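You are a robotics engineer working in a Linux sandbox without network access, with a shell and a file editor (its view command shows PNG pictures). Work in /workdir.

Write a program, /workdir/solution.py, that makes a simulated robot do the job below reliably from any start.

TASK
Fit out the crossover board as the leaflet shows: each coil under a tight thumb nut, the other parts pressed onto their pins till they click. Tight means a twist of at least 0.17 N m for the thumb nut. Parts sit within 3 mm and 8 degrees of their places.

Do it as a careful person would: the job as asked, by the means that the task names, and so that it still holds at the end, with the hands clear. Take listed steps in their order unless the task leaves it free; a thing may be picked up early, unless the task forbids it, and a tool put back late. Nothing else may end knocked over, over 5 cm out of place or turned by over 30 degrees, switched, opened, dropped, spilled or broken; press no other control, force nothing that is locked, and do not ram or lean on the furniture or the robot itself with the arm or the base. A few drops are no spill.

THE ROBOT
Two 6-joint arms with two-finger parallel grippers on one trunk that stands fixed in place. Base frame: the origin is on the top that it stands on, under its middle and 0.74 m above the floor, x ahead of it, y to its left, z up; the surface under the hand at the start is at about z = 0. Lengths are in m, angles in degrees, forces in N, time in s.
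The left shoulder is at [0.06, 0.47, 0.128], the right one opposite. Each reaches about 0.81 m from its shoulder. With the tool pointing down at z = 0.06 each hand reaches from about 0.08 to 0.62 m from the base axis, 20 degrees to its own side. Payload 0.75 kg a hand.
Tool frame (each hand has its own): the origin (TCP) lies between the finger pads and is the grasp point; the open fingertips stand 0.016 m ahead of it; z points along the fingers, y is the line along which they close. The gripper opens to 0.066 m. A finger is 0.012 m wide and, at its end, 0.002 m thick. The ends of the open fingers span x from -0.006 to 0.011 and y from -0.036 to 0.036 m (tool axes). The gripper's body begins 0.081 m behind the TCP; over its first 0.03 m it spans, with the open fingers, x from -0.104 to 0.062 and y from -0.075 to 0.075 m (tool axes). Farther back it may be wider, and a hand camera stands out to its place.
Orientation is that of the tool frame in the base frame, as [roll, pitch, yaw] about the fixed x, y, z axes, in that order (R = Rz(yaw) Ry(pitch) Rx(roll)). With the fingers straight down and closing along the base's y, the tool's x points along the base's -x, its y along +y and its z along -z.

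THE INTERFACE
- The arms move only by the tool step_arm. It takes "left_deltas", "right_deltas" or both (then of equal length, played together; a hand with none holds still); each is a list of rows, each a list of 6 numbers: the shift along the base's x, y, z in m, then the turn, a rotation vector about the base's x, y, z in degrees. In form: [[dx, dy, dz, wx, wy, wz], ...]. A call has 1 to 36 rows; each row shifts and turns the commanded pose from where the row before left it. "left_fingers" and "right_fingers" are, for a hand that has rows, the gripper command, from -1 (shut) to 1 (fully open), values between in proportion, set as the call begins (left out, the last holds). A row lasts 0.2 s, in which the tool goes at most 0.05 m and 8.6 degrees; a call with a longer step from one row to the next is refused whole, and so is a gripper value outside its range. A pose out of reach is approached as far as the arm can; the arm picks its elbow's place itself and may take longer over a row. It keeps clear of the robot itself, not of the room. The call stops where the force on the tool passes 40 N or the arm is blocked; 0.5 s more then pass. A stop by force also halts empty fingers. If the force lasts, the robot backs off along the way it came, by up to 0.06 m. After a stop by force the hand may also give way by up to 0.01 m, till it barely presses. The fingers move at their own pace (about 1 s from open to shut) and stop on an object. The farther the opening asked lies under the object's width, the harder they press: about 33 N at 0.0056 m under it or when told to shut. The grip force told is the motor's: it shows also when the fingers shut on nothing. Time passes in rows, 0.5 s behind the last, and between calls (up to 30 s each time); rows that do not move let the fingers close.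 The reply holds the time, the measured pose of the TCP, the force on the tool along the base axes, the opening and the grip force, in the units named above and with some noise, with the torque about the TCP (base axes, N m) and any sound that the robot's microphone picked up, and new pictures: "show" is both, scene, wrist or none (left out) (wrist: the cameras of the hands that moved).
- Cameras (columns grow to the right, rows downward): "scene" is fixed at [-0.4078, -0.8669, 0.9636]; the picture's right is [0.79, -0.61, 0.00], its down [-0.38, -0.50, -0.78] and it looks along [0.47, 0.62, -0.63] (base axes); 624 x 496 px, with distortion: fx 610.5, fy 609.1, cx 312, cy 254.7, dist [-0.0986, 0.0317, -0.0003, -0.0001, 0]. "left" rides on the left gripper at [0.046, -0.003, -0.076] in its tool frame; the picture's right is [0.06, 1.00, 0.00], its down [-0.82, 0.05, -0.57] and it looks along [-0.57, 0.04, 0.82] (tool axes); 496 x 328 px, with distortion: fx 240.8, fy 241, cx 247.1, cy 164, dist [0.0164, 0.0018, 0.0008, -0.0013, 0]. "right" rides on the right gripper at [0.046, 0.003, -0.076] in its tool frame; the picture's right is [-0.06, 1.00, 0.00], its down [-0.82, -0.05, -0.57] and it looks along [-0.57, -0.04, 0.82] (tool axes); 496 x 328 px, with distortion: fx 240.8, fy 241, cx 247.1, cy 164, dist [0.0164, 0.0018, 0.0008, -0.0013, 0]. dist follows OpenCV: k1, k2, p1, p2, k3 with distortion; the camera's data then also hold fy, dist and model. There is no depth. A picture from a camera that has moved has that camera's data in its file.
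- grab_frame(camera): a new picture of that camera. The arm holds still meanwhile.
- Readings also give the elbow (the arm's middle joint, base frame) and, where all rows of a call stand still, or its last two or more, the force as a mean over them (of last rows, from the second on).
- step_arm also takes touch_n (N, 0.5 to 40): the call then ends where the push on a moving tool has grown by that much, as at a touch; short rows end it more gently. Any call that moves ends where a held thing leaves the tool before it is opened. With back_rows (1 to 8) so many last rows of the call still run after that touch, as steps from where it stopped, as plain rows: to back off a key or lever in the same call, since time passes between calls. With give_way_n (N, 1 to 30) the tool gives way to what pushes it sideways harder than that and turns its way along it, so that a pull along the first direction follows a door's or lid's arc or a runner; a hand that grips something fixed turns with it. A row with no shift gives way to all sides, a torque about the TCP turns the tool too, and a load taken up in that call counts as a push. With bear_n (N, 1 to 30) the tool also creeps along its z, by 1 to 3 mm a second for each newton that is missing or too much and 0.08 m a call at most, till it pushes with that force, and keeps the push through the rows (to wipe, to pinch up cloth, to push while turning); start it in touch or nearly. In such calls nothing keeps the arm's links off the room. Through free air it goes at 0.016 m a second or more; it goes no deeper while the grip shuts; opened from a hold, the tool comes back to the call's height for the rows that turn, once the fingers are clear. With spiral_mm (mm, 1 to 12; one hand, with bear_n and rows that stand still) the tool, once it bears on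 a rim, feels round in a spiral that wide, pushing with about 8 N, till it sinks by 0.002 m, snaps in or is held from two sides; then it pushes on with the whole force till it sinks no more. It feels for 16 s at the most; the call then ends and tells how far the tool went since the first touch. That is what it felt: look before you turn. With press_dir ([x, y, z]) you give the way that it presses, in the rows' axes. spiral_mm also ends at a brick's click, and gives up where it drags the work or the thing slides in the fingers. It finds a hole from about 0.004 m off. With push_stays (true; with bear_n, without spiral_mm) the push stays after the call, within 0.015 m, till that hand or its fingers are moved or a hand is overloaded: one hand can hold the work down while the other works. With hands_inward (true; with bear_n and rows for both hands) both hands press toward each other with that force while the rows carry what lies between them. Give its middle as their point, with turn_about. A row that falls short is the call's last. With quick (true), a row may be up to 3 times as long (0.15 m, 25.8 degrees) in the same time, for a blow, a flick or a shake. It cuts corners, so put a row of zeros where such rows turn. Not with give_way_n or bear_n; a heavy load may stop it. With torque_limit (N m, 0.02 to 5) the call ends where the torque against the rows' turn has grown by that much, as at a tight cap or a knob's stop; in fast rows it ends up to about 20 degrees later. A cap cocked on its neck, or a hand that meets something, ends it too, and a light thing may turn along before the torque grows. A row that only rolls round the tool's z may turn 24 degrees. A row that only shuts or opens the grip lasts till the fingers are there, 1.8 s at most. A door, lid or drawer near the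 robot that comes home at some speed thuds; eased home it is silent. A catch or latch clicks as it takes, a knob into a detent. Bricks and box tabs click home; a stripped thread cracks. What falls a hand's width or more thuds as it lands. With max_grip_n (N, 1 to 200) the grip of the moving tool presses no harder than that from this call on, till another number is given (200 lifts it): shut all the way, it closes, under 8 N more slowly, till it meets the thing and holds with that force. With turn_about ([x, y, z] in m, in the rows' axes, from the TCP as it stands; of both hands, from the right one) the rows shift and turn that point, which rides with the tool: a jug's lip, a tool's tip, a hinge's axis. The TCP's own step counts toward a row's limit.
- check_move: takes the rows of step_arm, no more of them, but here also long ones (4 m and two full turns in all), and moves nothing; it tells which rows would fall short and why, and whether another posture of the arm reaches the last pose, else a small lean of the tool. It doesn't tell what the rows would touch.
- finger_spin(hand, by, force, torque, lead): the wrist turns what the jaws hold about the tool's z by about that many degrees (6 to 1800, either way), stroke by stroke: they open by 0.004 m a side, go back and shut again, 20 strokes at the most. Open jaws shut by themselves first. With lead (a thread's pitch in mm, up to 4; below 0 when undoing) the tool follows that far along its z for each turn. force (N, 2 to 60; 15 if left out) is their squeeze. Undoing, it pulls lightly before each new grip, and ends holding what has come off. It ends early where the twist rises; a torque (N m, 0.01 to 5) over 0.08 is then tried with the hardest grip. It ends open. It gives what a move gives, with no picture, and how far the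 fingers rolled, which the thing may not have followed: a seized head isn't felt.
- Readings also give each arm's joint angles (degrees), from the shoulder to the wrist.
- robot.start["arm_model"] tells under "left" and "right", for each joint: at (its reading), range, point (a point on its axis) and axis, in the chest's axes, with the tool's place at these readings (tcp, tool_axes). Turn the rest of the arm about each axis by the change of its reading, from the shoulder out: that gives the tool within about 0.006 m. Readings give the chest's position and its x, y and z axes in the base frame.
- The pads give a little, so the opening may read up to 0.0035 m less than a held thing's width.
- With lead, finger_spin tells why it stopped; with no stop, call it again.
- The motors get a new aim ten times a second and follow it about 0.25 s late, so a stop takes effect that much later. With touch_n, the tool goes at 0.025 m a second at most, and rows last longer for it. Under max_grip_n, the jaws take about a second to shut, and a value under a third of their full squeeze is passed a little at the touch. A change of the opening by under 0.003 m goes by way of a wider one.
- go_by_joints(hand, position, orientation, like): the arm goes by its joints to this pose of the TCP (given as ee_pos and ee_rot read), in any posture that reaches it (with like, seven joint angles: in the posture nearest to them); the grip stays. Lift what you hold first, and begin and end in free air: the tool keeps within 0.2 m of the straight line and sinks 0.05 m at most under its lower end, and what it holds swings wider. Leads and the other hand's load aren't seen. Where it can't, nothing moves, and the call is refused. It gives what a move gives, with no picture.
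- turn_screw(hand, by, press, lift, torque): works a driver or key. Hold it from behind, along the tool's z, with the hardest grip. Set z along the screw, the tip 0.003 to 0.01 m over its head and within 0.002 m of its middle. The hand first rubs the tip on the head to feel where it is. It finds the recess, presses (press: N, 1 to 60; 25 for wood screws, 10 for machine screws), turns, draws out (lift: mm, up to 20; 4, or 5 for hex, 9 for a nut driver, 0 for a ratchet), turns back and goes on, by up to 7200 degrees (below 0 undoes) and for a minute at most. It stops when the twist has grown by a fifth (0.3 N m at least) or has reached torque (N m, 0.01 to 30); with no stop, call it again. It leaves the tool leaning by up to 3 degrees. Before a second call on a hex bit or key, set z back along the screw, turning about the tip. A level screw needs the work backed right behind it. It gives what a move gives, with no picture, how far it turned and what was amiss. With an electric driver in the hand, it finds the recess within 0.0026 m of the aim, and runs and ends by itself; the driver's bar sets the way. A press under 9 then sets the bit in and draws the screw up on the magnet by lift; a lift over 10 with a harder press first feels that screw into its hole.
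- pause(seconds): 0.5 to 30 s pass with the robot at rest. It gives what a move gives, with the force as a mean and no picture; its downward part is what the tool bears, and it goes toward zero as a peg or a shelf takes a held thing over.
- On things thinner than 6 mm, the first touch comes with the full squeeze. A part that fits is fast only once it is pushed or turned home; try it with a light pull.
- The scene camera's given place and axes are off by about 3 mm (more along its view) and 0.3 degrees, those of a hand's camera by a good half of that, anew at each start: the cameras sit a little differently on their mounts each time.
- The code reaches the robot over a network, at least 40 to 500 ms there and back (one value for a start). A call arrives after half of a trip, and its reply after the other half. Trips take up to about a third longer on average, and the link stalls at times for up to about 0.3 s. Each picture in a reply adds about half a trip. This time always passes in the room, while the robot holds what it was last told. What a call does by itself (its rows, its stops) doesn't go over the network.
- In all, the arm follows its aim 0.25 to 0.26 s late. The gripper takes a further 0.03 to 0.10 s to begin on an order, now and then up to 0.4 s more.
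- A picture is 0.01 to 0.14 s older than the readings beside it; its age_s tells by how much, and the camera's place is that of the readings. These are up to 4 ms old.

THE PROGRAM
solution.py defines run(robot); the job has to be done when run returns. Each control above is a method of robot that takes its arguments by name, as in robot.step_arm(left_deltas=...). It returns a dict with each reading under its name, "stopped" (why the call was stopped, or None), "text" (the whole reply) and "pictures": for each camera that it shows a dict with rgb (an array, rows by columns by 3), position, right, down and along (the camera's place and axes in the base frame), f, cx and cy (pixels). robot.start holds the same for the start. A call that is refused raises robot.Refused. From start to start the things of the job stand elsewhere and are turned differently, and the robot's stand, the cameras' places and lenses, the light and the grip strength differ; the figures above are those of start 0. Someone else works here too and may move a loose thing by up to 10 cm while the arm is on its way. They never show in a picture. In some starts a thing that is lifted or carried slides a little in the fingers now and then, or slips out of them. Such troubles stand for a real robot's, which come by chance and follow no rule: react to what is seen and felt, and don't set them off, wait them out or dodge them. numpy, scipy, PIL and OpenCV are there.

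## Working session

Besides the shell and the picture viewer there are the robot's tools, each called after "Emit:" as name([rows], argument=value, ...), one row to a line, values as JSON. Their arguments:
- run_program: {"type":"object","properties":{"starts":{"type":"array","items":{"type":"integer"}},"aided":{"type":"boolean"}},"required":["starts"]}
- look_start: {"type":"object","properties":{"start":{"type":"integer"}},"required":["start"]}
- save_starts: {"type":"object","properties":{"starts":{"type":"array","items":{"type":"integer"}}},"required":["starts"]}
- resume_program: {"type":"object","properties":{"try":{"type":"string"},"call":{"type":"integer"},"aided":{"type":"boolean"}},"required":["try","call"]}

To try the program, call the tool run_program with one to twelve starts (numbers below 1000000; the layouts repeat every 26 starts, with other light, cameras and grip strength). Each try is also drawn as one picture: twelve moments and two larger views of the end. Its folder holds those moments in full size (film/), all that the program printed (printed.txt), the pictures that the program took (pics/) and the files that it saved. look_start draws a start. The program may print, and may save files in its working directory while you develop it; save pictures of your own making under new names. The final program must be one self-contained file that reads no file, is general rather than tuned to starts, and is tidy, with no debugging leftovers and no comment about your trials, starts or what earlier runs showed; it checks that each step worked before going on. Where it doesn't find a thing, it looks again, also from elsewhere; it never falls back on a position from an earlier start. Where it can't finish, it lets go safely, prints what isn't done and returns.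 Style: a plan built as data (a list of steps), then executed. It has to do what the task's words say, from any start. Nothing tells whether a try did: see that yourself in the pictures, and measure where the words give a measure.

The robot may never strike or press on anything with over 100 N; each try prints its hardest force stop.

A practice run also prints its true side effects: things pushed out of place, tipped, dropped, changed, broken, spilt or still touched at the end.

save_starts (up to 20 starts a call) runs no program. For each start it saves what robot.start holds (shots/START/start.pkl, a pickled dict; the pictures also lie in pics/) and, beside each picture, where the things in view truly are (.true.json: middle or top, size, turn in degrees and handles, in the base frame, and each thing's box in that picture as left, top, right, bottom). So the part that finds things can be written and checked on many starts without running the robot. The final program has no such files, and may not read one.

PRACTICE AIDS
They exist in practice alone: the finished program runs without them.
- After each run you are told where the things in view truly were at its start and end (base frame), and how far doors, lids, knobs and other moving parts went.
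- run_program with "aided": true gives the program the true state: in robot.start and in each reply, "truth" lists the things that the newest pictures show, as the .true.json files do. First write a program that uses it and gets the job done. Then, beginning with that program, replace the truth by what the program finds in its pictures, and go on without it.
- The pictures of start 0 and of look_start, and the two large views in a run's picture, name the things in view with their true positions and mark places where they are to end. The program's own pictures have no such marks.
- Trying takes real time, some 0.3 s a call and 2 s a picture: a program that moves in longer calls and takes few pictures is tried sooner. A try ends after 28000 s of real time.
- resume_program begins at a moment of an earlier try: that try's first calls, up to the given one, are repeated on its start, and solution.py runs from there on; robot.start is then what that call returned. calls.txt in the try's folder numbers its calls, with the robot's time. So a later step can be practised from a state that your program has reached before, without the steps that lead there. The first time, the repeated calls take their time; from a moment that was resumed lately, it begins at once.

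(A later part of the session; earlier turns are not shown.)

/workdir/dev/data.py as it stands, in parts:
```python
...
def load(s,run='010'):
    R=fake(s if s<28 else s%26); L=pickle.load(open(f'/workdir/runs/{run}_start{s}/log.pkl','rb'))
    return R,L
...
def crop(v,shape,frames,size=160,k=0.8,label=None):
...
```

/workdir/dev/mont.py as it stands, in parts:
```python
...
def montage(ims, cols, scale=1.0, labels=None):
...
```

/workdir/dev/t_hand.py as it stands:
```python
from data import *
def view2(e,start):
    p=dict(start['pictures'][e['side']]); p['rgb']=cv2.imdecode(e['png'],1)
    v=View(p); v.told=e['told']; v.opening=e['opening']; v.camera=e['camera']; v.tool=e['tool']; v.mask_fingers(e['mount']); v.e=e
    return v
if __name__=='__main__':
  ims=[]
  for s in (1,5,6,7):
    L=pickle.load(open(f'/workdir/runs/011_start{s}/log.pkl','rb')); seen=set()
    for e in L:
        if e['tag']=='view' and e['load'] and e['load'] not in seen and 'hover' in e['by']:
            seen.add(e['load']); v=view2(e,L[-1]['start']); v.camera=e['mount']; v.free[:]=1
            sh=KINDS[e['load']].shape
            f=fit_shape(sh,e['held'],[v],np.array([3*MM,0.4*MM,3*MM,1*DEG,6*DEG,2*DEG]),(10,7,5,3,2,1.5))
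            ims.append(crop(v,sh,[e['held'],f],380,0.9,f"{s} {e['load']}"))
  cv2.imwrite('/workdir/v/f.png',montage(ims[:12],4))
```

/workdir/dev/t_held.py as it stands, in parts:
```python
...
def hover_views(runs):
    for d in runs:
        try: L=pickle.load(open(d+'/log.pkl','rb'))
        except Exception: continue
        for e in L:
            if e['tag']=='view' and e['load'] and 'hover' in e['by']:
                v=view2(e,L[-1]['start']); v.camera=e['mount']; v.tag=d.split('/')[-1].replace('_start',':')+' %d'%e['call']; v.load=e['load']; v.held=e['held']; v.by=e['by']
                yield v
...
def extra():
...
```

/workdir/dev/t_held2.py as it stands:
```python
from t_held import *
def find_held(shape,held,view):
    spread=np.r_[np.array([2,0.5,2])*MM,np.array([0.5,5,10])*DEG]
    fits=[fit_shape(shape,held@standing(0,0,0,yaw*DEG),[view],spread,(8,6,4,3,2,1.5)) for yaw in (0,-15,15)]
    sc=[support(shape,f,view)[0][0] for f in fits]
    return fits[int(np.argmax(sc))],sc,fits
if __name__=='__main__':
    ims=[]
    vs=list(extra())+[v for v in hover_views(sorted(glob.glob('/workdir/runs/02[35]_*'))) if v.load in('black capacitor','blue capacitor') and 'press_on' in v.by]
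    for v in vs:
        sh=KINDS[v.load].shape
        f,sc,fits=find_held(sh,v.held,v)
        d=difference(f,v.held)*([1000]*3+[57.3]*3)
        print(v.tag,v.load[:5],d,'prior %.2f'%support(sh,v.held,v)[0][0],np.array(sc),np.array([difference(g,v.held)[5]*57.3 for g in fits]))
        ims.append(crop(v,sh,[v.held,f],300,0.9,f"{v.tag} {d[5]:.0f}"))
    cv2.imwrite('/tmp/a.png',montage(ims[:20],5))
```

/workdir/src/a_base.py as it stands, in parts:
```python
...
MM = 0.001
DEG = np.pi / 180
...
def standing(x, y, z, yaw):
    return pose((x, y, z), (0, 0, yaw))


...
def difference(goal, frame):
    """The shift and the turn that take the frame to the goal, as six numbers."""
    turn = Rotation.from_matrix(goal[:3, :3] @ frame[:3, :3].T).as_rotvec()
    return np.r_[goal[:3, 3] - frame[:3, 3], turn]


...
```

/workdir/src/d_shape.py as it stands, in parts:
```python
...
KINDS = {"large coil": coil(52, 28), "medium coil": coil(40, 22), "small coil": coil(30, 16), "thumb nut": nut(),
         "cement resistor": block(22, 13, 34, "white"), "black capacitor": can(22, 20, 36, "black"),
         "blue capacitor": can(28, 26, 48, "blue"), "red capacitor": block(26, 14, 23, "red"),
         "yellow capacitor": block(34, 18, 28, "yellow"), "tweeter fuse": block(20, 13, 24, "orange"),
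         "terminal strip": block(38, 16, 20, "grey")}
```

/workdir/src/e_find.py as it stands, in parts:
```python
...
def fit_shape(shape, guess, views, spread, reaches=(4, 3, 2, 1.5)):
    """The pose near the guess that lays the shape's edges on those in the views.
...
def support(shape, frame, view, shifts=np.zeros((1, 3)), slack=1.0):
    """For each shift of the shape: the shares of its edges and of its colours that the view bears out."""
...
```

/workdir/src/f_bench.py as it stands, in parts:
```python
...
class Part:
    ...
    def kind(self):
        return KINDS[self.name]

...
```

View /tmp/a.png

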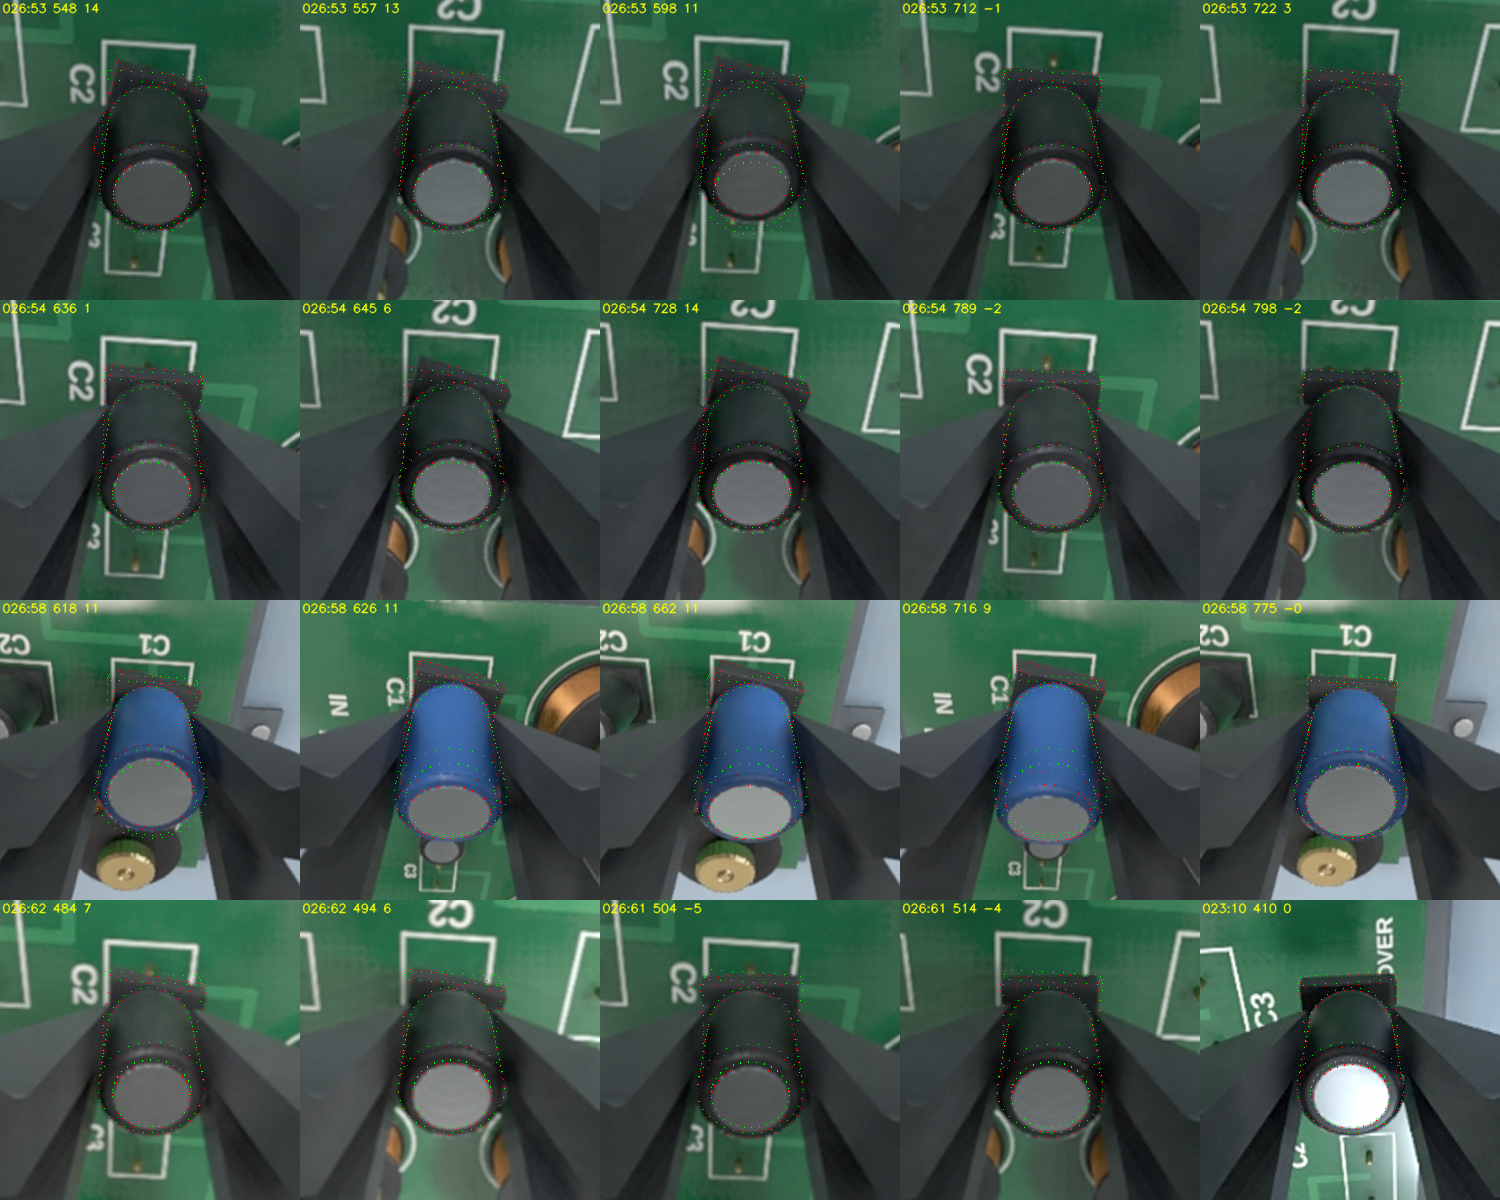

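```bash
cd /workdir/dev; cat > t_held3.py <<'EOF'
from t_held import *
def find_held(kind,held,view):
    shape=kind.shape; turns=kind.period==np.pi/2
    spread=np.r_[np.array([2,0.5,2])*MM,np.array([0.5,5,10 if turns else 0.3])*DEG]
    fits=[fit_shape(shape,held@standing(0,0,0,yaw*DEG),[view],spread,(8,6,4,3,2,1.5)) for yaw in ((0,-15,15) if turns else (0,))]
    sc=[support(shape,f,view)[0][0] for f in fits]
    return fits[int(np.argmax(sc))],max(sc)
if __name__=='__main__':
    ims=[];D={}
    for v in hover_views(sorted(glob.glob('/workdir/runs/02[1235]_*'))):
        k=KINDS[v.load]; sh=k.shape
        f,sc=find_held(k,v.held,v); p=support(sh,v.held,v)[0][0]
        d=difference(f,v.held)*([1000]*3+[57.3]*3)
        if 'set_down' in v.by: continue
        D.setdefault(v.load,[]).append(np.r_[d,p,sc])
        if k.period!=np.pi/2 and (abs(d[0])>1.8 or abs(d[2])>3 or abs(d[4])>3):
            print(v.tag,v.load,d,'%.2f %.2f'%(p,sc))
            ims.append(crop(v,sh,[v.held,f],250,0.9,f"{v.tag} {d[0]:.1f} {d[2]:.1f} {d[4]:.0f}"))
    for n,a in D.items():
        a=np.array(a); print(n,len(a),'med',np.median(a,0),'mad',1.48*np.median(abs(a-np.median(a,0)),0))
    cv2.imwrite('/tmp/a.png',montage(ims[:30],6))
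EOF
OMP_NUM_THREADS=1 python3 t_held3.py
```

```text
021:1 74 large coil [-1.91 -0.01  1.66  0.07 -0.86  0.  ] 0.96 0.97
021:1 93 medium coil [-1.98  0.08  2.17  0.01 -1.1  -0.  ] 0.96 0.96
021:1 138 thumb nut [ 0.37  0.02  1.04  0.08  3.76 -0.  ] 0.94 0.94
021:1 392 cement resistor [ 1.95 -0.01 -2.08 -0.11  1.   -0.  ] 0.84 0.84
021:1 487 red capacitor [ 2.45  0.19  0.08  0.01 -0.29 -0.01] 0.66 0.77
021:1 501 yellow capacitor [ 1.98 -0.21 -1.75 -0.05  2.49 -0.02] 0.88 0.90
021:1 543 terminal strip [-0.08 -0.01 -2.53  0.13  3.74 -0.16] 0.74 0.88
021:1 558 terminal strip [ -3.45   0.24   1.19   0.05 -10.28   0.01] 0.61 0.61
021:15 88 medium coil [-1.95  0.16  1.62 -0.18 -1.95  0.01] 0.96 0.96
021:15 107 small coil [-2.07  0.12  2.29  0.09 -3.11 -0.  ] 0.94 0.97
021:15 282 thumb nut [-1.52  0.1   1.95  0.04 -3.47  0.  ] 0.94 0.94
021:15 542 terminal strip [ 0.79 -0.04 -2.6  -0.04  3.22  0.01] 0.85 0.91
021:15 559 terminal strip [ 1.63 -0.01 -1.59  0.03  5.01  0.02] 0.86 0.85
021:16 90 medium coil [-3.55  0.27  2.35  0.   -5.17  0.  ] 0.95 0.96
021:16 204 thumb nut [-1.85  0.13  0.45  0.02 -4.36  0.  ] 0.92 0.94
021:16 519 tweeter fuse [-0.04  0.12 -0.15 -0.05  3.64  0.02] 0.77 0.78
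021:16 535 terminal strip [ 0.9  -0.07  0.12  0.06  5.54 -0.06] 0.82 0.88
021:19 89 medium coil [-3.53  0.12  1.75 -0.   -5.97  0.  ] 0.96 0.96
021:19 105 small coil [-2.04  0.26  0.95  0.08 -3.75  0.  ] 0.94 0.96
021:20 328 yellow capacitor [ 0.8   0.08 -1.25  0.19  3.42 -0.01] 0.89 0.90
021:21 104 large coil [-2.13  0.17  2.6   0.03 -0.76  0.  ] 0.96 0.97
021:21 448 thumb nut [-2.8   0.23  2.33  0.03 -5.52  0.  ] 0.92 0.91
021:22 359 tweeter fuse [ 0.57  0.39 -0.94  0.02  3.83  0.01] 0.76 0.75
021:23 870 terminal strip [ 3.06 -0.06 -2.21 -0.07  3.85  0.01] 0.75 0.89
021:3 120 small coil [-2.17  0.17  2.08  0.14 -0.51  0.  ] 0.94 0.94
021:3 212 thumb nut [-2.96  0.22  1.64  0.01 -4.97  0.  ] 0.92 0.93
021:3 401 cement resistor [ 2.24 -0.    1.47  0.07  3.28 -0.03] 0.46 0.51
021:3 657 terminal strip [ 2.2  -0.1  -2.56 -0.05  3.89 -0.09] 0.85 0.85
021:4 90 medium coil [-3.55  0.06  3.44  0.31 -3.22 -0.  ] 0.94 0.96
021:4 106 small coil [-1.94  0.19  1.17  0.13 -1.03  0.  ] 0.92 0.93
021:4 192 thumb nut [-1.84  0.13  0.25  0.05 -3.71  0.  ] 0.91 0.93
021:4 287 thumb nut [-3.    0.27  1.66  0.03 -4.53  0.  ] 0.90 0.93
021:7 118 medium coil [-3.91  0.16  3.74  0.09 -5.42 -0.01] 0.95 0.96
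021:7 458 cement resistor [ 2.13  0.08 -2.4   0.14  0.1  -0.  ] 0.87 0.88
021:7 620 terminal strip [ 2.55 -0.05 -1.97 -0.03  3.86 -0.06] 0.77 0.85
021:7 637 terminal strip [-0.31 -0.2   1.01  0.1   4.12 -0.1 ] 0.80 0.80
023:10 75 large coil [-2.17 -0.01  1.99  0.05 -1.18  0.  ] 0.95 0.96
023:10 90 medium coil [-4.41 -0.03  3.91  0.29 -4.58  0.  ] 0.94 0.96
023:10 291 thumb nut [-0.8  -0.03 -0.43 -0.02 -4.5   0.  ] 0.93 0.92
023:10 528 terminal strip [ 1.09 -0.11 -2.87 -0.    3.13 -0.02] 0.84 0.85
023:11 239 thumb nut [-2.33  0.3   1.78 -0.01 -0.76 -0.  ] 0.92 0.94
023:11 525 tweeter fuse [ 1.04  0.5  -0.75 -0.    3.25  0.  ] 0.72 0.75
023:11 542 terminal strip [-1.97 -0.45  1.19  0.05  3.52 -0.03] 0.69 0.73
023:12 73 large coil [-1.98  0.07  1.46 -0.07 -1.97  0.01] 0.95 0.96
023:12 89 medium coil [-2.79 -0.13  2.05  0.55 -4.17  0.  ] 0.96 0.97
023:12 107 small coil [-2.03  0.24 -0.15  0.02 -4.28  0.  ] 0.92 0.95
023:12 544 terminal strip [ 0.33 -0.25 -2.49  0.05  3.12 -0.07] 0.80 0.90
023:13 106 medium coil [-3.98  0.19  3.14 -0.07 -5.31 -0.01] 0.95 0.96
023:13 159 thumb nut [-1.24 -0.02  0.02  0.03 -3.44  0.  ] 0.93 0.93
023:13 229 thumb nut [-1.63  0.05  1.21  0.03 -3.97  0.  ] 0.92 0.93
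023:13 526 tweeter fuse [ 2.38  0.4  -1.   -0.01  2.34  0.01] 0.70 0.80
023:13 561 terminal strip [ 1.47 -0.   -2.28  0.01  3.63 -0.05] 0.88 0.85
023:14 550 yellow capacitor [ 1.83  0.15 -2.12 -0.11  2.51  0.07] 0.91 0.87
023:14 623 terminal strip [ 0.93 -0.09 -2.62 -0.04  3.35  0.01] 0.84 0.91
023:14 644 terminal strip [ 0.76 -0.26 -0.43 -0.04  3.44  0.01] 0.84 0.84
023:17 107 small coil [-2.07  0.03  1.88 -0.09 -2.89  0.  ] 0.91 0.93
023:17 290 thumb nut [-2.96  0.13  1.5   0.   -5.42  0.  ] 0.90 0.91
023:17 517 yellow capacitor [ 0.32 -0.08 -1.62  0.19  3.44 -0.17] 0.89 0.90
023:17 587 terminal strip [ 0.74 -0.15 -2.7   0.01  4.07 -0.11] 0.82 0.88
023:18 89 medium coil [-4.76  0.08  4.89 -0.14 -4.91 -0.01] 0.93 0.96
023:18 506 tweeter fuse [ 0.96 -0.12 -0.83 -0.04  3.18  0.  ] 0.81 0.77
023:19 73 large coil [-1.09  0.19  3.13 -0.04 -0.76  0.01] 0.92 0.97
023:19 111 small coil [-1.78  0.24  0.78 -0.02 -4.17  0.  ] 0.94 0.95
023:19 130 thumb nut [-2.01  0.08  0.68  0.05 -5.92 -0.  ] 0.94 0.92
023:19 282 thumb nut [-1.79  0.08  0.53  0.03 -3.55  0.  ] 0.94 0.94
023:24 75 large coil [-1.02 -0.1   3.64  0.2   1.59  0.01] 0.82 0.97
023:24 91 medium coil [-2.04 -0.    1.56  0.16 -2.15 -0.  ] 0.96 0.96
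023:24 434 red capacitor [-0.02  0.08  1.65  0.07  3.16  0.  ] 0.85 0.83
023:24 509 terminal strip [ 0.91 -0.03 -0.47  0.04  4.6  -0.08] 0.86 0.88
023:25 144 large coil [-2.21  0.02  2.11 -0.2  -1.5   0.  ] 0.96 0.97
023:25 171 medium coil [-3.29 -0.04  2.98  0.14 -4.58 -0.  ] 0.97 0.97
023:25 242 small coil [-1.96  0.1   1.69 -0.06 -2.92 -0.  ] 0.95 0.95
023:25 419 thumb nut [-1.98  0.06  1.6   0.   -3.21  0.  ] 0.94 0.95
023:25 790 tweeter fuse [ 0.22 -0.34 -1.66 -0.04  3.1  -0.  ] 0.49 0.72
023:25 825 terminal strip [ 1.89 -0.21 -2.88  0.05  3.4   0.01] 0.86 0.85
023:25 847 terminal strip [ 1.42  0.13 -3.31 -0.12  0.67  0.01] 0.83 0.88
023:8 74 large coil [-2.88  0.27  1.61  0.17 -0.83  0.  ] 0.77 0.97
023:8 162 medium coil [-3.81 -0.06  4.07 -0.08 -1.45 -0.  ] 0.76 0.93
023:8 178 small coil [-2.51  0.11  3.69 -0.08 -3.33 -0.  ] 0.93 0.95
023:8 269 thumb nut [-1.23  0.01  0.71  0.03 -3.52  0.  ] 0.94 0.91
023:8 348 thumb nut [-1.43  0.08  1.22  0.01 -4.28  0.  ] 0.90 0.91
023:8 446 cement resistor [ 1.54 -0.54 -1.96 -0.03  4.37 -0.01] 0.80 0.63
023:8 589 terminal strip [ 0.23 -0.28 -2.31  0.01  3.09 -0.18] 0.84 0.86
023:9 113 medium coil [-5.06  0.07  2.85  0.14 -5.83  0.  ] 0.83 0.96
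023:9 413 cement resistor [ 2.    0.05 -1.65  0.01  1.64 -0.02] 0.72 0.73
023:9 716 terminal strip [ 2.04  0.03 -1.96  0.02  4.27 -0.03] 0.90 0.88
023:9 755 terminal strip [ 1.78  0.01 -2.13  0.1   3.52 -0.04] 0.86 0.84
025:28 138 medium coil [-2.09 -0.13  3.1   0.14 -0.79  0.  ] 0.90 0.92
025:28 173 small coil [-2.93  0.05  1.98  0.11 -1.48  0.  ] 0.86 0.95
025:28 463 cement resistor [ 1.31 -0.55 -0.34 -0.14  4.46 -0.  ] 0.77 0.75
025:28 605 tweeter fuse [ 0.39  0.53 -1.69  0.02  3.25  0.02] 0.77 0.80
025:28 639 terminal strip [ 0.27 -0.07 -2.82  0.01  3.35 -0.03] 0.73 0.89
025:28 673 terminal strip [-0.17 -0.31  1.67  0.01  4.07 -0.04] 0.78 0.77
025:31 160 medium coil [-3.17 -0.1   3.19  0.12 -3.64 -0.  ] 0.94 0.94
025:31 218 small coil [-2.02 -0.21  2.81  0.02 -0.71 -0.  ] 0.96 0.97
025:31 334 thumb nut [-2.29 -0.02  0.72  0.05 -3.86  0.  ] 0.92 0.92
025:31 692 terminal strip [ 0.63 -0.1  -2.77  0.09  3.34 -0.14] 0.78 0.89
025:31 715 terminal strip [-1.52  0.21  1.33  0.04 -7.04 -0.07] 0.73 0.76
025:33 90 medium coil [-3.71  0.25  3.33 -0.05 -4.67 -0.01] 0.95 0.94
025:33 262 thumb nut [-2.82  0.21  2.74  0.01 -4.15  0.  ] 0.94 0.91
025:33 690 terminal strip [ 2.08 -0.08 -2.51  0.01  4.05 -0.04] 0.91 0.90
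025:33 711 terminal strip [ 0.84  0.31 -0.88  0.07  3.95 -0.05] 0.89 0.84
025:40 89 medium coil [-3.62  0.2   3.    0.09 -5.11  0.  ] 0.96 0.96
025:40 118 small coil [-2.41 -0.15  2.89  0.19 -1.6   0.  ] 0.93 0.96
025:40 217 thumb nut [-2.49  0.17  1.13 -0.04 -4.14 -0.  ] 0.90 0.92
025:40 542 tweeter fuse [-0.06  0.02 -0.7   0.01  3.14 -0.01] 0.65 0.73
025:40 581 terminal strip [ 1.12 -0.07 -2.93 -0.06  3.83  0.01] 0.86 0.89
025:45 77 large coil [-2.72  0.28  3.83 -0.12 -0.51 -0.  ] 0.93 0.97
025:45 92 medium coil [-4.16  0.09  2.15  0.18 -5.01  0.  ] 0.93 0.95
025:45 110 small coil [-2.11  0.13  1.41  0.08 -2.28  0.  ] 0.93 0.95
025:45 364 thumb nut [-3.28  0.18 -0.01 -0.02 -5.16 -0.  ] 0.55 0.92
025:45 667 terminal strip [ 0.42 -0.08 -2.26 -0.01  3.92  0.01] 0.81 0.83
025:50 74 large coil [-2.39 -0.07  2.86  0.05 -1.27  0.  ] 0.95 0.96
025:50 89 medium coil [-2.48  0.09  2.17  0.07 -1.54 -0.  ] 0.91 0.95
025:50 584 terminal strip [ 1.21 -0.11 -2.73  0.02  3.7  -0.07] 0.88 0.90
large coil 26 med [-1.51  0.07  2.05  0.04 -0.92  0.    0.96  0.97] mad [0.64 0.15 0.74 0.14 0.37 0.01 0.02 0.  ]
medium coil 26 med [-3.23  0.06  2.26  0.06 -3.43 -0.    0.95  0.96] mad [1.53 0.11 1.06 0.11 2.42 0.   0.01 0.01]
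small coil 26 med [-1.78  0.05  1.65  0.11 -1.65  0.    0.94  0.95] mad [0.36 0.11 0.82 0.07 0.92 0.   0.01 0.01]
thumb nut 81 med [-0.96  0.04  0.36  0.03 -1.24  0.    0.93  0.93] mad [0.76 0.1  0.89 0.03 2.05 0.   0.02 0.02]
cement resistor 51 med [ 0.99 -0.01 -1.1  -0.02  1.1  -0.    0.76  0.76] mad [0.62 0.13 0.77 0.1  1.03 0.03 0.05 0.04]
black capacitor 46 med [-0.43  0.01  0.58  0.02  0.36  0.26  0.85  0.87] mad [0.46 0.09 0.52 0.12 0.31 1.44 0.03 0.02]
blue capacitor 45 med [-0.3  -0.03  0.34  0.08  0.28  0.44  0.84  0.87] mad [0.53 0.12 0.54 0.16 0.27 0.98 0.03 0.02]
red capacitor 30 med [-0.35  0.01 -0.28 -0.01  1.85  0.    0.86  0.85] mad [0.43 0.11 0.64 0.07 1.31 0.03 0.03 0.04]
yellow capacitor 24 med [ 0.88  0.   -1.43 -0.    2.41 -0.02  0.89  0.89] mad [0.45 0.14 0.33 0.1  0.36 0.07 0.02 0.01]
tweeter fuse 24 med [ 0.35  0.37 -0.97  0.01  2.47  0.    0.73  0.76] mad [0.56 0.21 0.4  0.03 1.16 0.01 0.05 0.03]
terminal strip 47 med [ 0.81 -0.05 -1.96  0.03  3.34 -0.04  0.84  0.87] mad [0.69 0.14 0.94 0.07 1.08 0.05 0.04 0.03]
```

View /tmp/a.png

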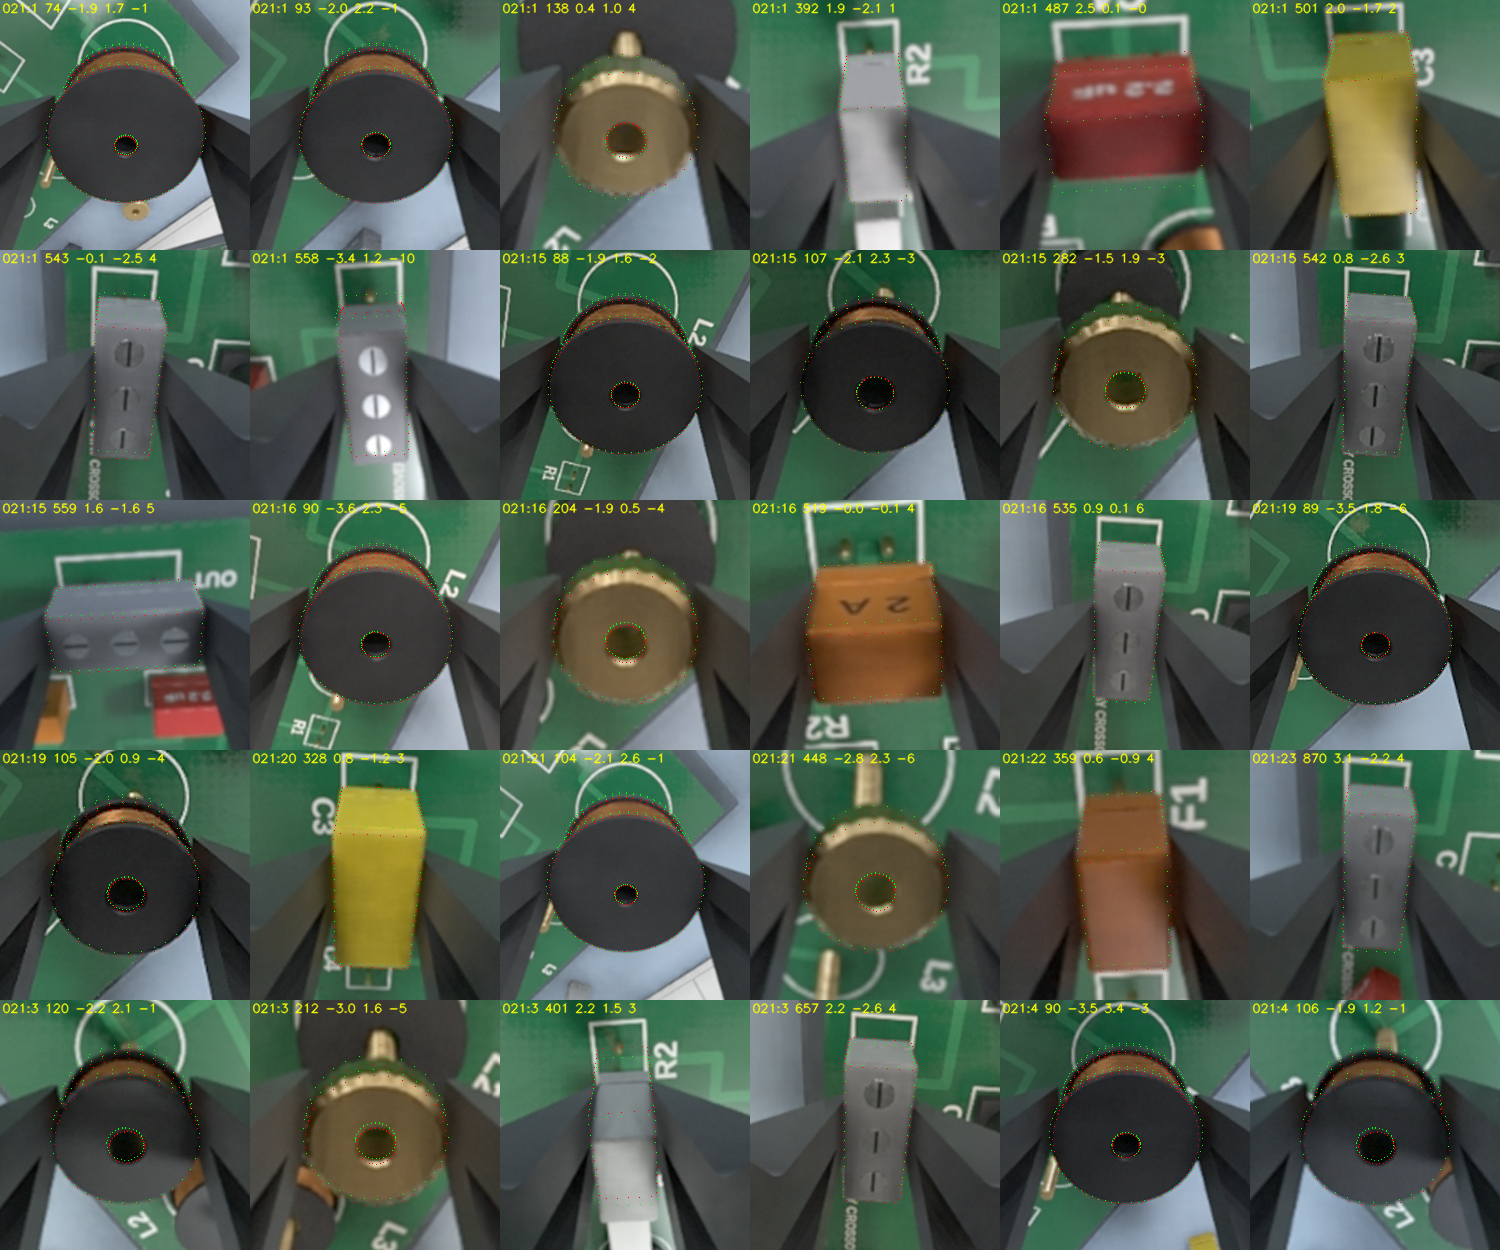

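```bash
cd /workdir/dev; cat > t_held4.py <<'EOF'
from t_held import *
from t_held2 import find_held as old
def find_held(shape,frame,view):
    spread=np.array([2*MM]*3+[5*DEG]*3)
    for reaches in ((8,6,4,3,2),(3,2,1.5)):
        frame=max((frame@standing(0,0,0,yaw) for yaw in np.arange(-20,21,2)*DEG),key=lambda f:support(shape,f,view)[0][0]) if reaches[0]==3 else frame
        frame=fit_shape(shape,frame,[view],spread,reaches)
    return frame
if __name__=='__main__':
    ims=[];D=[]
    vs=list(extra())+[v for v in hover_views(sorted(glob.glob('/workdir/runs/02[0-5]_*'))) if v.load in('black capacitor','blue capacitor') and 'press_on' in v.by and 'set_down' not in v.by]
    for v in vs:
        sh=KINDS[v.load].shape
        f=find_held(sh,v.held,v); g=old(sh,v.held,v)[0]
        d=difference(f,v.held)*([1000]*3+[57.3]*3); e=difference(g,v.held)*([1000]*3+[57.3]*3); D.append(d)
        if abs(d-e)[3:].max()>2 or abs(d-e)[:3].max()>1 or abs(d[5])>4:
            print(v.tag,v.load[:5],d,e[[4,5]],'%.2f %.2f'%(support(sh,f,v)[0][0],support(sh,g,v)[0][0]))
            if abs(d-e)[3:].max()>2: ims.append(crop(v,sh,[g,f],375,0.7,f"{v.tag} old {e[5]:.0f} new {d[5]:.0f}"))
    a=np.array(D); print(len(a),'med',np.median(a,0),'mad',1.48*np.median(abs(a-np.median(a,0)),0))
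    cv2.imwrite('/tmp/a.png',montage(ims[:12],4))
EOF
OMP_NUM_THREADS=1 python3 t_held4.py
```

```text
026:53 548 black [-0.06  0.09  1.55 -0.01  0.52 13.25] [ 0.46 13.82] 0.86 0.86
026:53 557 black [ 0.13  3.15  1.62 -5.1   0.97 -4.72] [ 0.58 13.45] 0.79 0.84
026:53 598 black [ 0.08  0.07  4.56  0.01  0.67 11.18] [ 0.62 11.05] 0.84 0.84
026:54 645 black [ 0.72 -0.17  0.71  0.49  0.45 15.26] [0.7  6.42] 0.85 0.82
026:54 728 black [ 0.94 -0.04  0.45  0.38  1.13 13.95] [ 1.13 14.06] 0.88 0.88
026:58 618 blue  [-1.38 -0.02  4.77  0.05  0.23 11.  ] [ 0.14 11.04] 0.87 0.87
026:58 626 blue  [ 2.4   0.16  2.76  0.76 11.08 10.46] [10.99 11.49] 0.89 0.88
026:58 662 blue  [ 0.11  2.56  4.18 -2.69  9.3  -2.3 ] [10.27 10.95] 0.85 0.89
026:58 716 blue  [ 0.81  3.17  1.66 -4.8   8.54 -2.33] [9.33 9.43] 0.76 0.80
026:62 484 black [-0.72 -0.31  0.46  0.72  0.31  9.89] [0.39 6.95] 0.88 0.89
026:62 494 black [-0.51 -0.31 -0.06  0.61  0.2   8.93] [0.34 5.68] 0.87 0.88
026:61 504 black [-0.56  0.08 -0.58  0.01  0.17 -5.21] [ 0.17 -4.54] 0.89 0.89
021:20 127 blue  [-0.31 -0.06  0.49 -0.01  0.25  0.99] [ 0.44 -2.2 ] 0.82 0.85
021:20 275 black [ 0.41  1.18  0.36 -1.93  1.53 -6.61] [ 1.3  -4.99] 0.84 0.82
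023:11 476 blue  [-0.46 -0.02  1.46 -0.13  0.58  2.63] [0.36 7.21] 0.83 0.85
023:18 430 black [-0.76 -0.66  0.34  0.62 -0.51  4.01] [-0.13  0.73] 0.84 0.85
023:25 565 black [-0.31 -0.18  0.38  0.71  1.2  11.64] [ 1.29 10.32] 0.87 0.88
023:25 600 black [ 0.45 -0.04 -0.11  0.6   4.08 11.47] [ 4.05 11.55] 0.88 0.88
023:25 653 black [ 0.58 -0.21 -0.37  1.    3.97 11.61] [ 3.91 10.44] 0.87 0.89
023:9 486 blue  [-0.97 -0.18  1.3   0.2  -0.09 10.14] [-0.1  9.9] 0.88 0.88
023:9 496 blue  [-0.87 -0.04  1.48 -0.07  0.29 10.3 ] [ 0.25 10.28] 0.87 0.87
023:9 528 blue  [-0.12  2.26 -0.33 -3.9   4.22 -1.45] [ 5.09 11.13] 0.78 0.83
023:9 580 blue  [ 2.28  0.25 -0.3  -0.34  6.46  8.17] [ 6.09 10.19] 0.79 0.80
025:45 581 blue  [ 1.19  0.32 -0.17 -0.82  6.8   1.09] [6.76 3.72] 0.88 0.89
127 med [-0.46 -0.01  0.56  0.05  0.35  0.51] mad [0.52 0.15 0.67 0.34 0.33 1.31]
```

View /tmp/a.png

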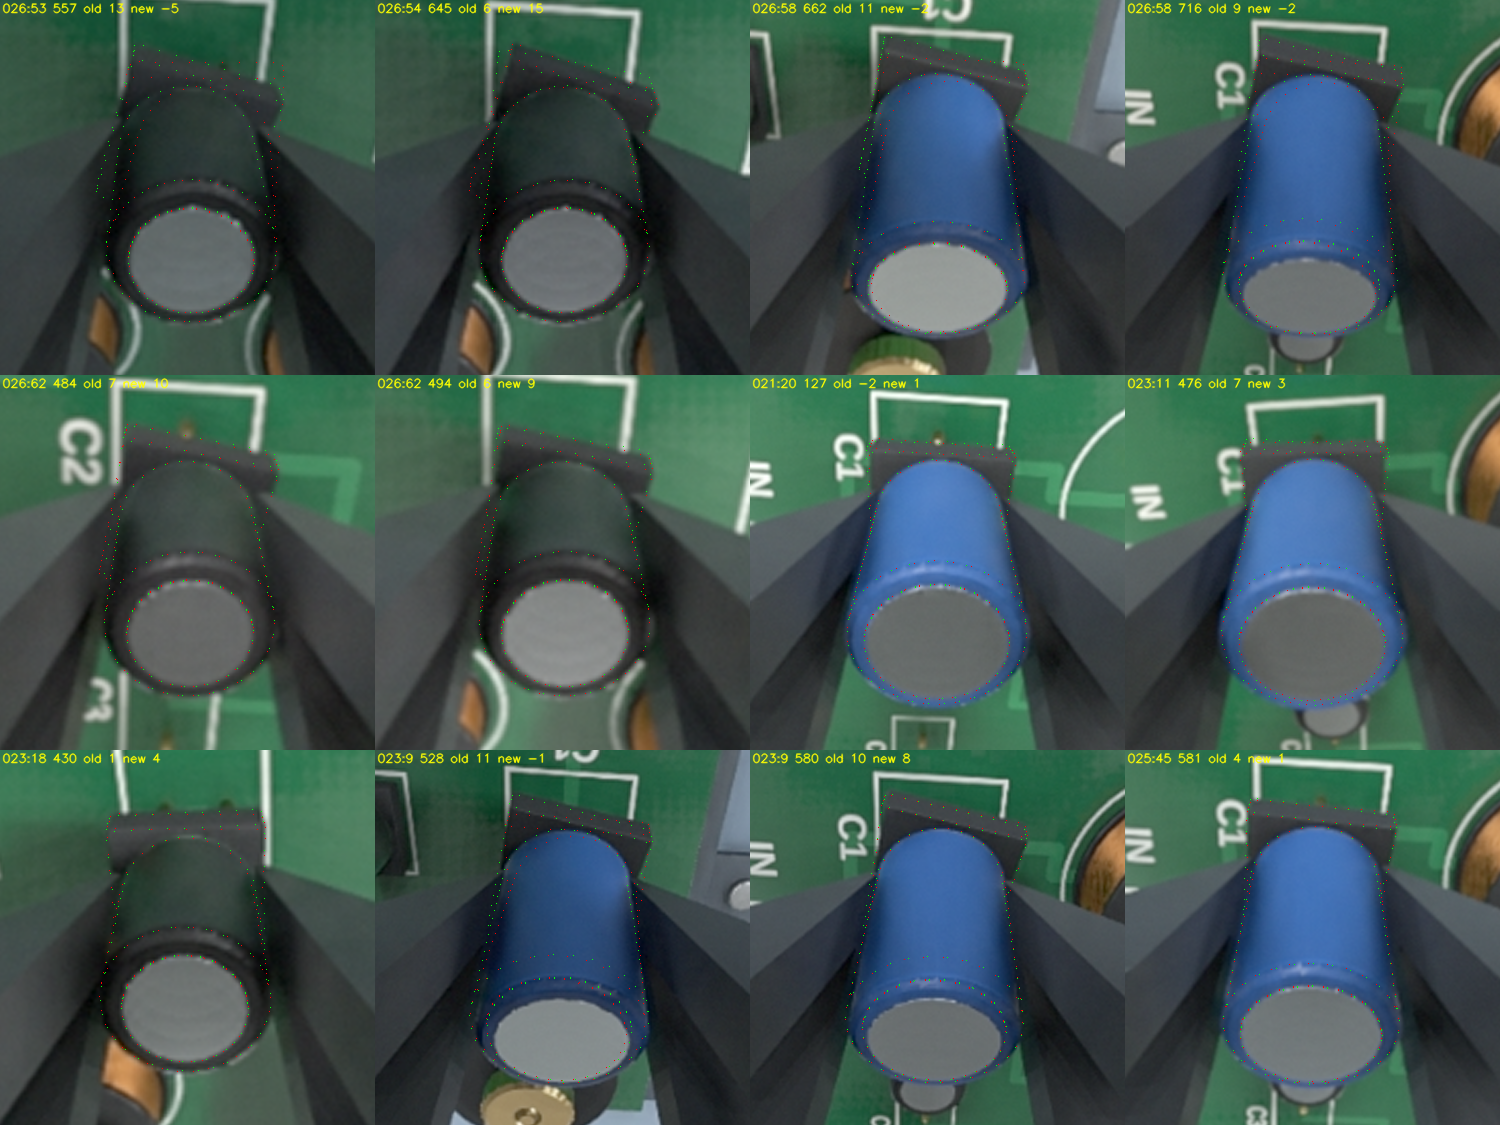

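```bash
cd /workdir/dev; cat > t_held4.py <<'EOF'
from t_held import *
from t_held2 import find_held as old
def find_held(shape,held,view):
    spread=np.r_[np.array([2,0.1,2])*MM,np.array([0.1,5,10])*DEG]
    fits=[fit_shape(shape,held@standing(0,0,0,yaw),[view],spread,(8,6,4,3,2,1.5)) for yaw in np.arange(-21,22,7)*DEG]
    return max(fits,key=lambda f:support(shape,f,view,slack=0.5)[0][0])
if __name__=='__main__':
    ims=[];D=[]
    vs=list(extra())+[v for v in hover_views(sorted(glob.glob('/workdir/runs/02[0-5]_*'))) if v.load in('black capacitor','blue capacitor') and 'press_on' in v.by and 'set_down' not in v.by]
    t=time.time()
    for v in vs:
        sh=KINDS[v.load].shape
        f=find_held(sh,v.held,v); g=old(sh,v.held,v)[0]
        d=difference(f,v.held)*([1000]*3+[57.3]*3); e=difference(g,v.held)*([1000]*3+[57.3]*3); D.append(d)
        if abs(d-e)[3:].max()>2 or abs(d-e)[:3].max()>1 or abs(d[5])>3:
            print(v.tag,v.load[:5],d,e[[4,5]],'%.2f %.2f'%(support(sh,f,v)[0][0],support(sh,g,v)[0][0]))
            if abs(d-e)[3:].max()>2 or 3<abs(d[5])<8: ims.append(crop(v,sh,[g,f],375,0.7,f"{v.tag} old {e[5]:.0f} new {d[5]:.0f}"))
    a=np.array(D); print(len(a),'med',np.median(a,0),'mad',1.48*np.median(abs(a-np.median(a,0)),0),(time.time()-t)/len(a))
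    cv2.imwrite('/tmp/a.png',montage(ims[:12],4))
EOF
OMP_NUM_THREADS=1 python3 t_held4.py
```

```text
026:53 548 black [-0.    0.02  1.4   0.06  0.45 13.67] [ 0.46 13.82] 0.86 0.86
026:53 557 black [ 0.11 -0.    1.36  0.12  0.6  13.74] [ 0.58 13.45] 0.84 0.84
026:53 598 black [ 0.19 -0.01  4.26  0.1   0.52 11.47] [ 0.62 11.05] 0.85 0.84
026:53 712 black [-0.5   0.01  2.26  0.04  0.27  1.06] [ 0.58 -1.2 ] 0.86 0.87
026:54 645 black [ 0.69  0.    0.75  0.11  0.49 15.07] [0.7  6.42] 0.87 0.82
026:54 728 black [ 0.93  0.    0.48  0.23  1.16 14.02] [ 1.13 14.06] 0.89 0.88
026:58 618 blue  [-1.22  0.02  4.45 -0.    0.11  9.05] [ 0.14 11.04] 0.86 0.87
026:58 626 blue  [ 2.42  0.16  2.61  0.68 10.94 10.23] [10.99 11.49] 0.89 0.88
026:58 662 blue  [ 2.17  0.15  2.3   0.67 10.18  8.63] [10.27 10.95] 0.89 0.89
026:58 716 blue  [ 2.64 -0.31  0.26  1.58  8.61 11.98] [9.33 9.43] 0.80 0.80
026:62 484 black [-0.64  0.01  0.38  0.1   0.42  8.29] [0.39 6.95] 0.89 0.89
026:62 494 black [-0.44  0.01 -0.09  0.04  0.3   7.18] [0.34 5.68] 0.88 0.88
026:61 504 black [-0.54  0.02 -0.61  0.03  0.16 -4.5 ] [ 0.17 -4.54] 0.89 0.89
026:61 514 black [-0.64 -0.   -0.47  0.05  0.21 -3.98] [ 0.17 -4.28] 0.88 0.88
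021:1 421 black [-0.3   0.02  0.32  0.04  0.3  -3.52] [ 0.28 -0.74] 0.85 0.84
021:20 127 blue  [-0.26  0.01  0.46 -0.08  0.29  0.25] [ 0.44 -2.2 ] 0.82 0.85
021:20 275 black [ 1.4  -0.09 -0.36  0.33  2.52 -0.08] [ 1.3  -4.99] 0.84 0.82
023:10 426 black [-0.73 -0.02  0.49  0.02  0.12 -3.29] [ 0.09 -3.14] 0.87 0.87
023:11 476 blue  [-0.29  0.02  1.1  -0.12  0.84  0.92] [0.36 7.21] 0.83 0.85
023:25 555 black [-0.52  0.06  0.06 -0.04  0.38 -1.48] [0.35 1.14] 0.88 0.86
023:25 565 black [-0.26  0.12  0.37 -0.05  1.38  9.53] [ 1.29 10.32] 0.89 0.88
023:25 600 black [ 0.44  0.08 -0.2   0.25  3.95 11.08] [ 4.05 11.55] 0.88 0.88
023:25 653 black [ 0.54  0.09 -0.34  0.27  3.95 10.45] [ 3.91 10.44] 0.88 0.89
023:9 486 blue  [-1.   -0.03  1.31  0.01 -0.1   9.72] [-0.1  9.9] 0.88 0.88
023:9 496 blue  [-0.83 -0.06  1.33  0.03  0.2  10.33] [ 0.25 10.28] 0.87 0.87
023:9 528 blue  [ 1.72 -0.2  -1.55  0.9   4.8  10.56] [ 5.09 11.13] 0.81 0.83
023:9 580 blue  [ 2.1  -0.11 -0.58  0.68  5.53  9.68] [ 6.09 10.19] 0.82 0.80
025:45 581 blue  [ 1.05 -0.33 -0.16  0.73  6.44  4.17] [6.76 3.72] 0.88 0.89
025:50 469 black [-1.25  0.03  0.53  0.04  0.27  3.78] [0.21 2.74] 0.89 0.88
127 med [-0.41  0.01  0.46  0.01  0.33  0.3 ] mad [0.5  0.05 0.56 0.08 0.29 1.31] 0.4229426271333469
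```

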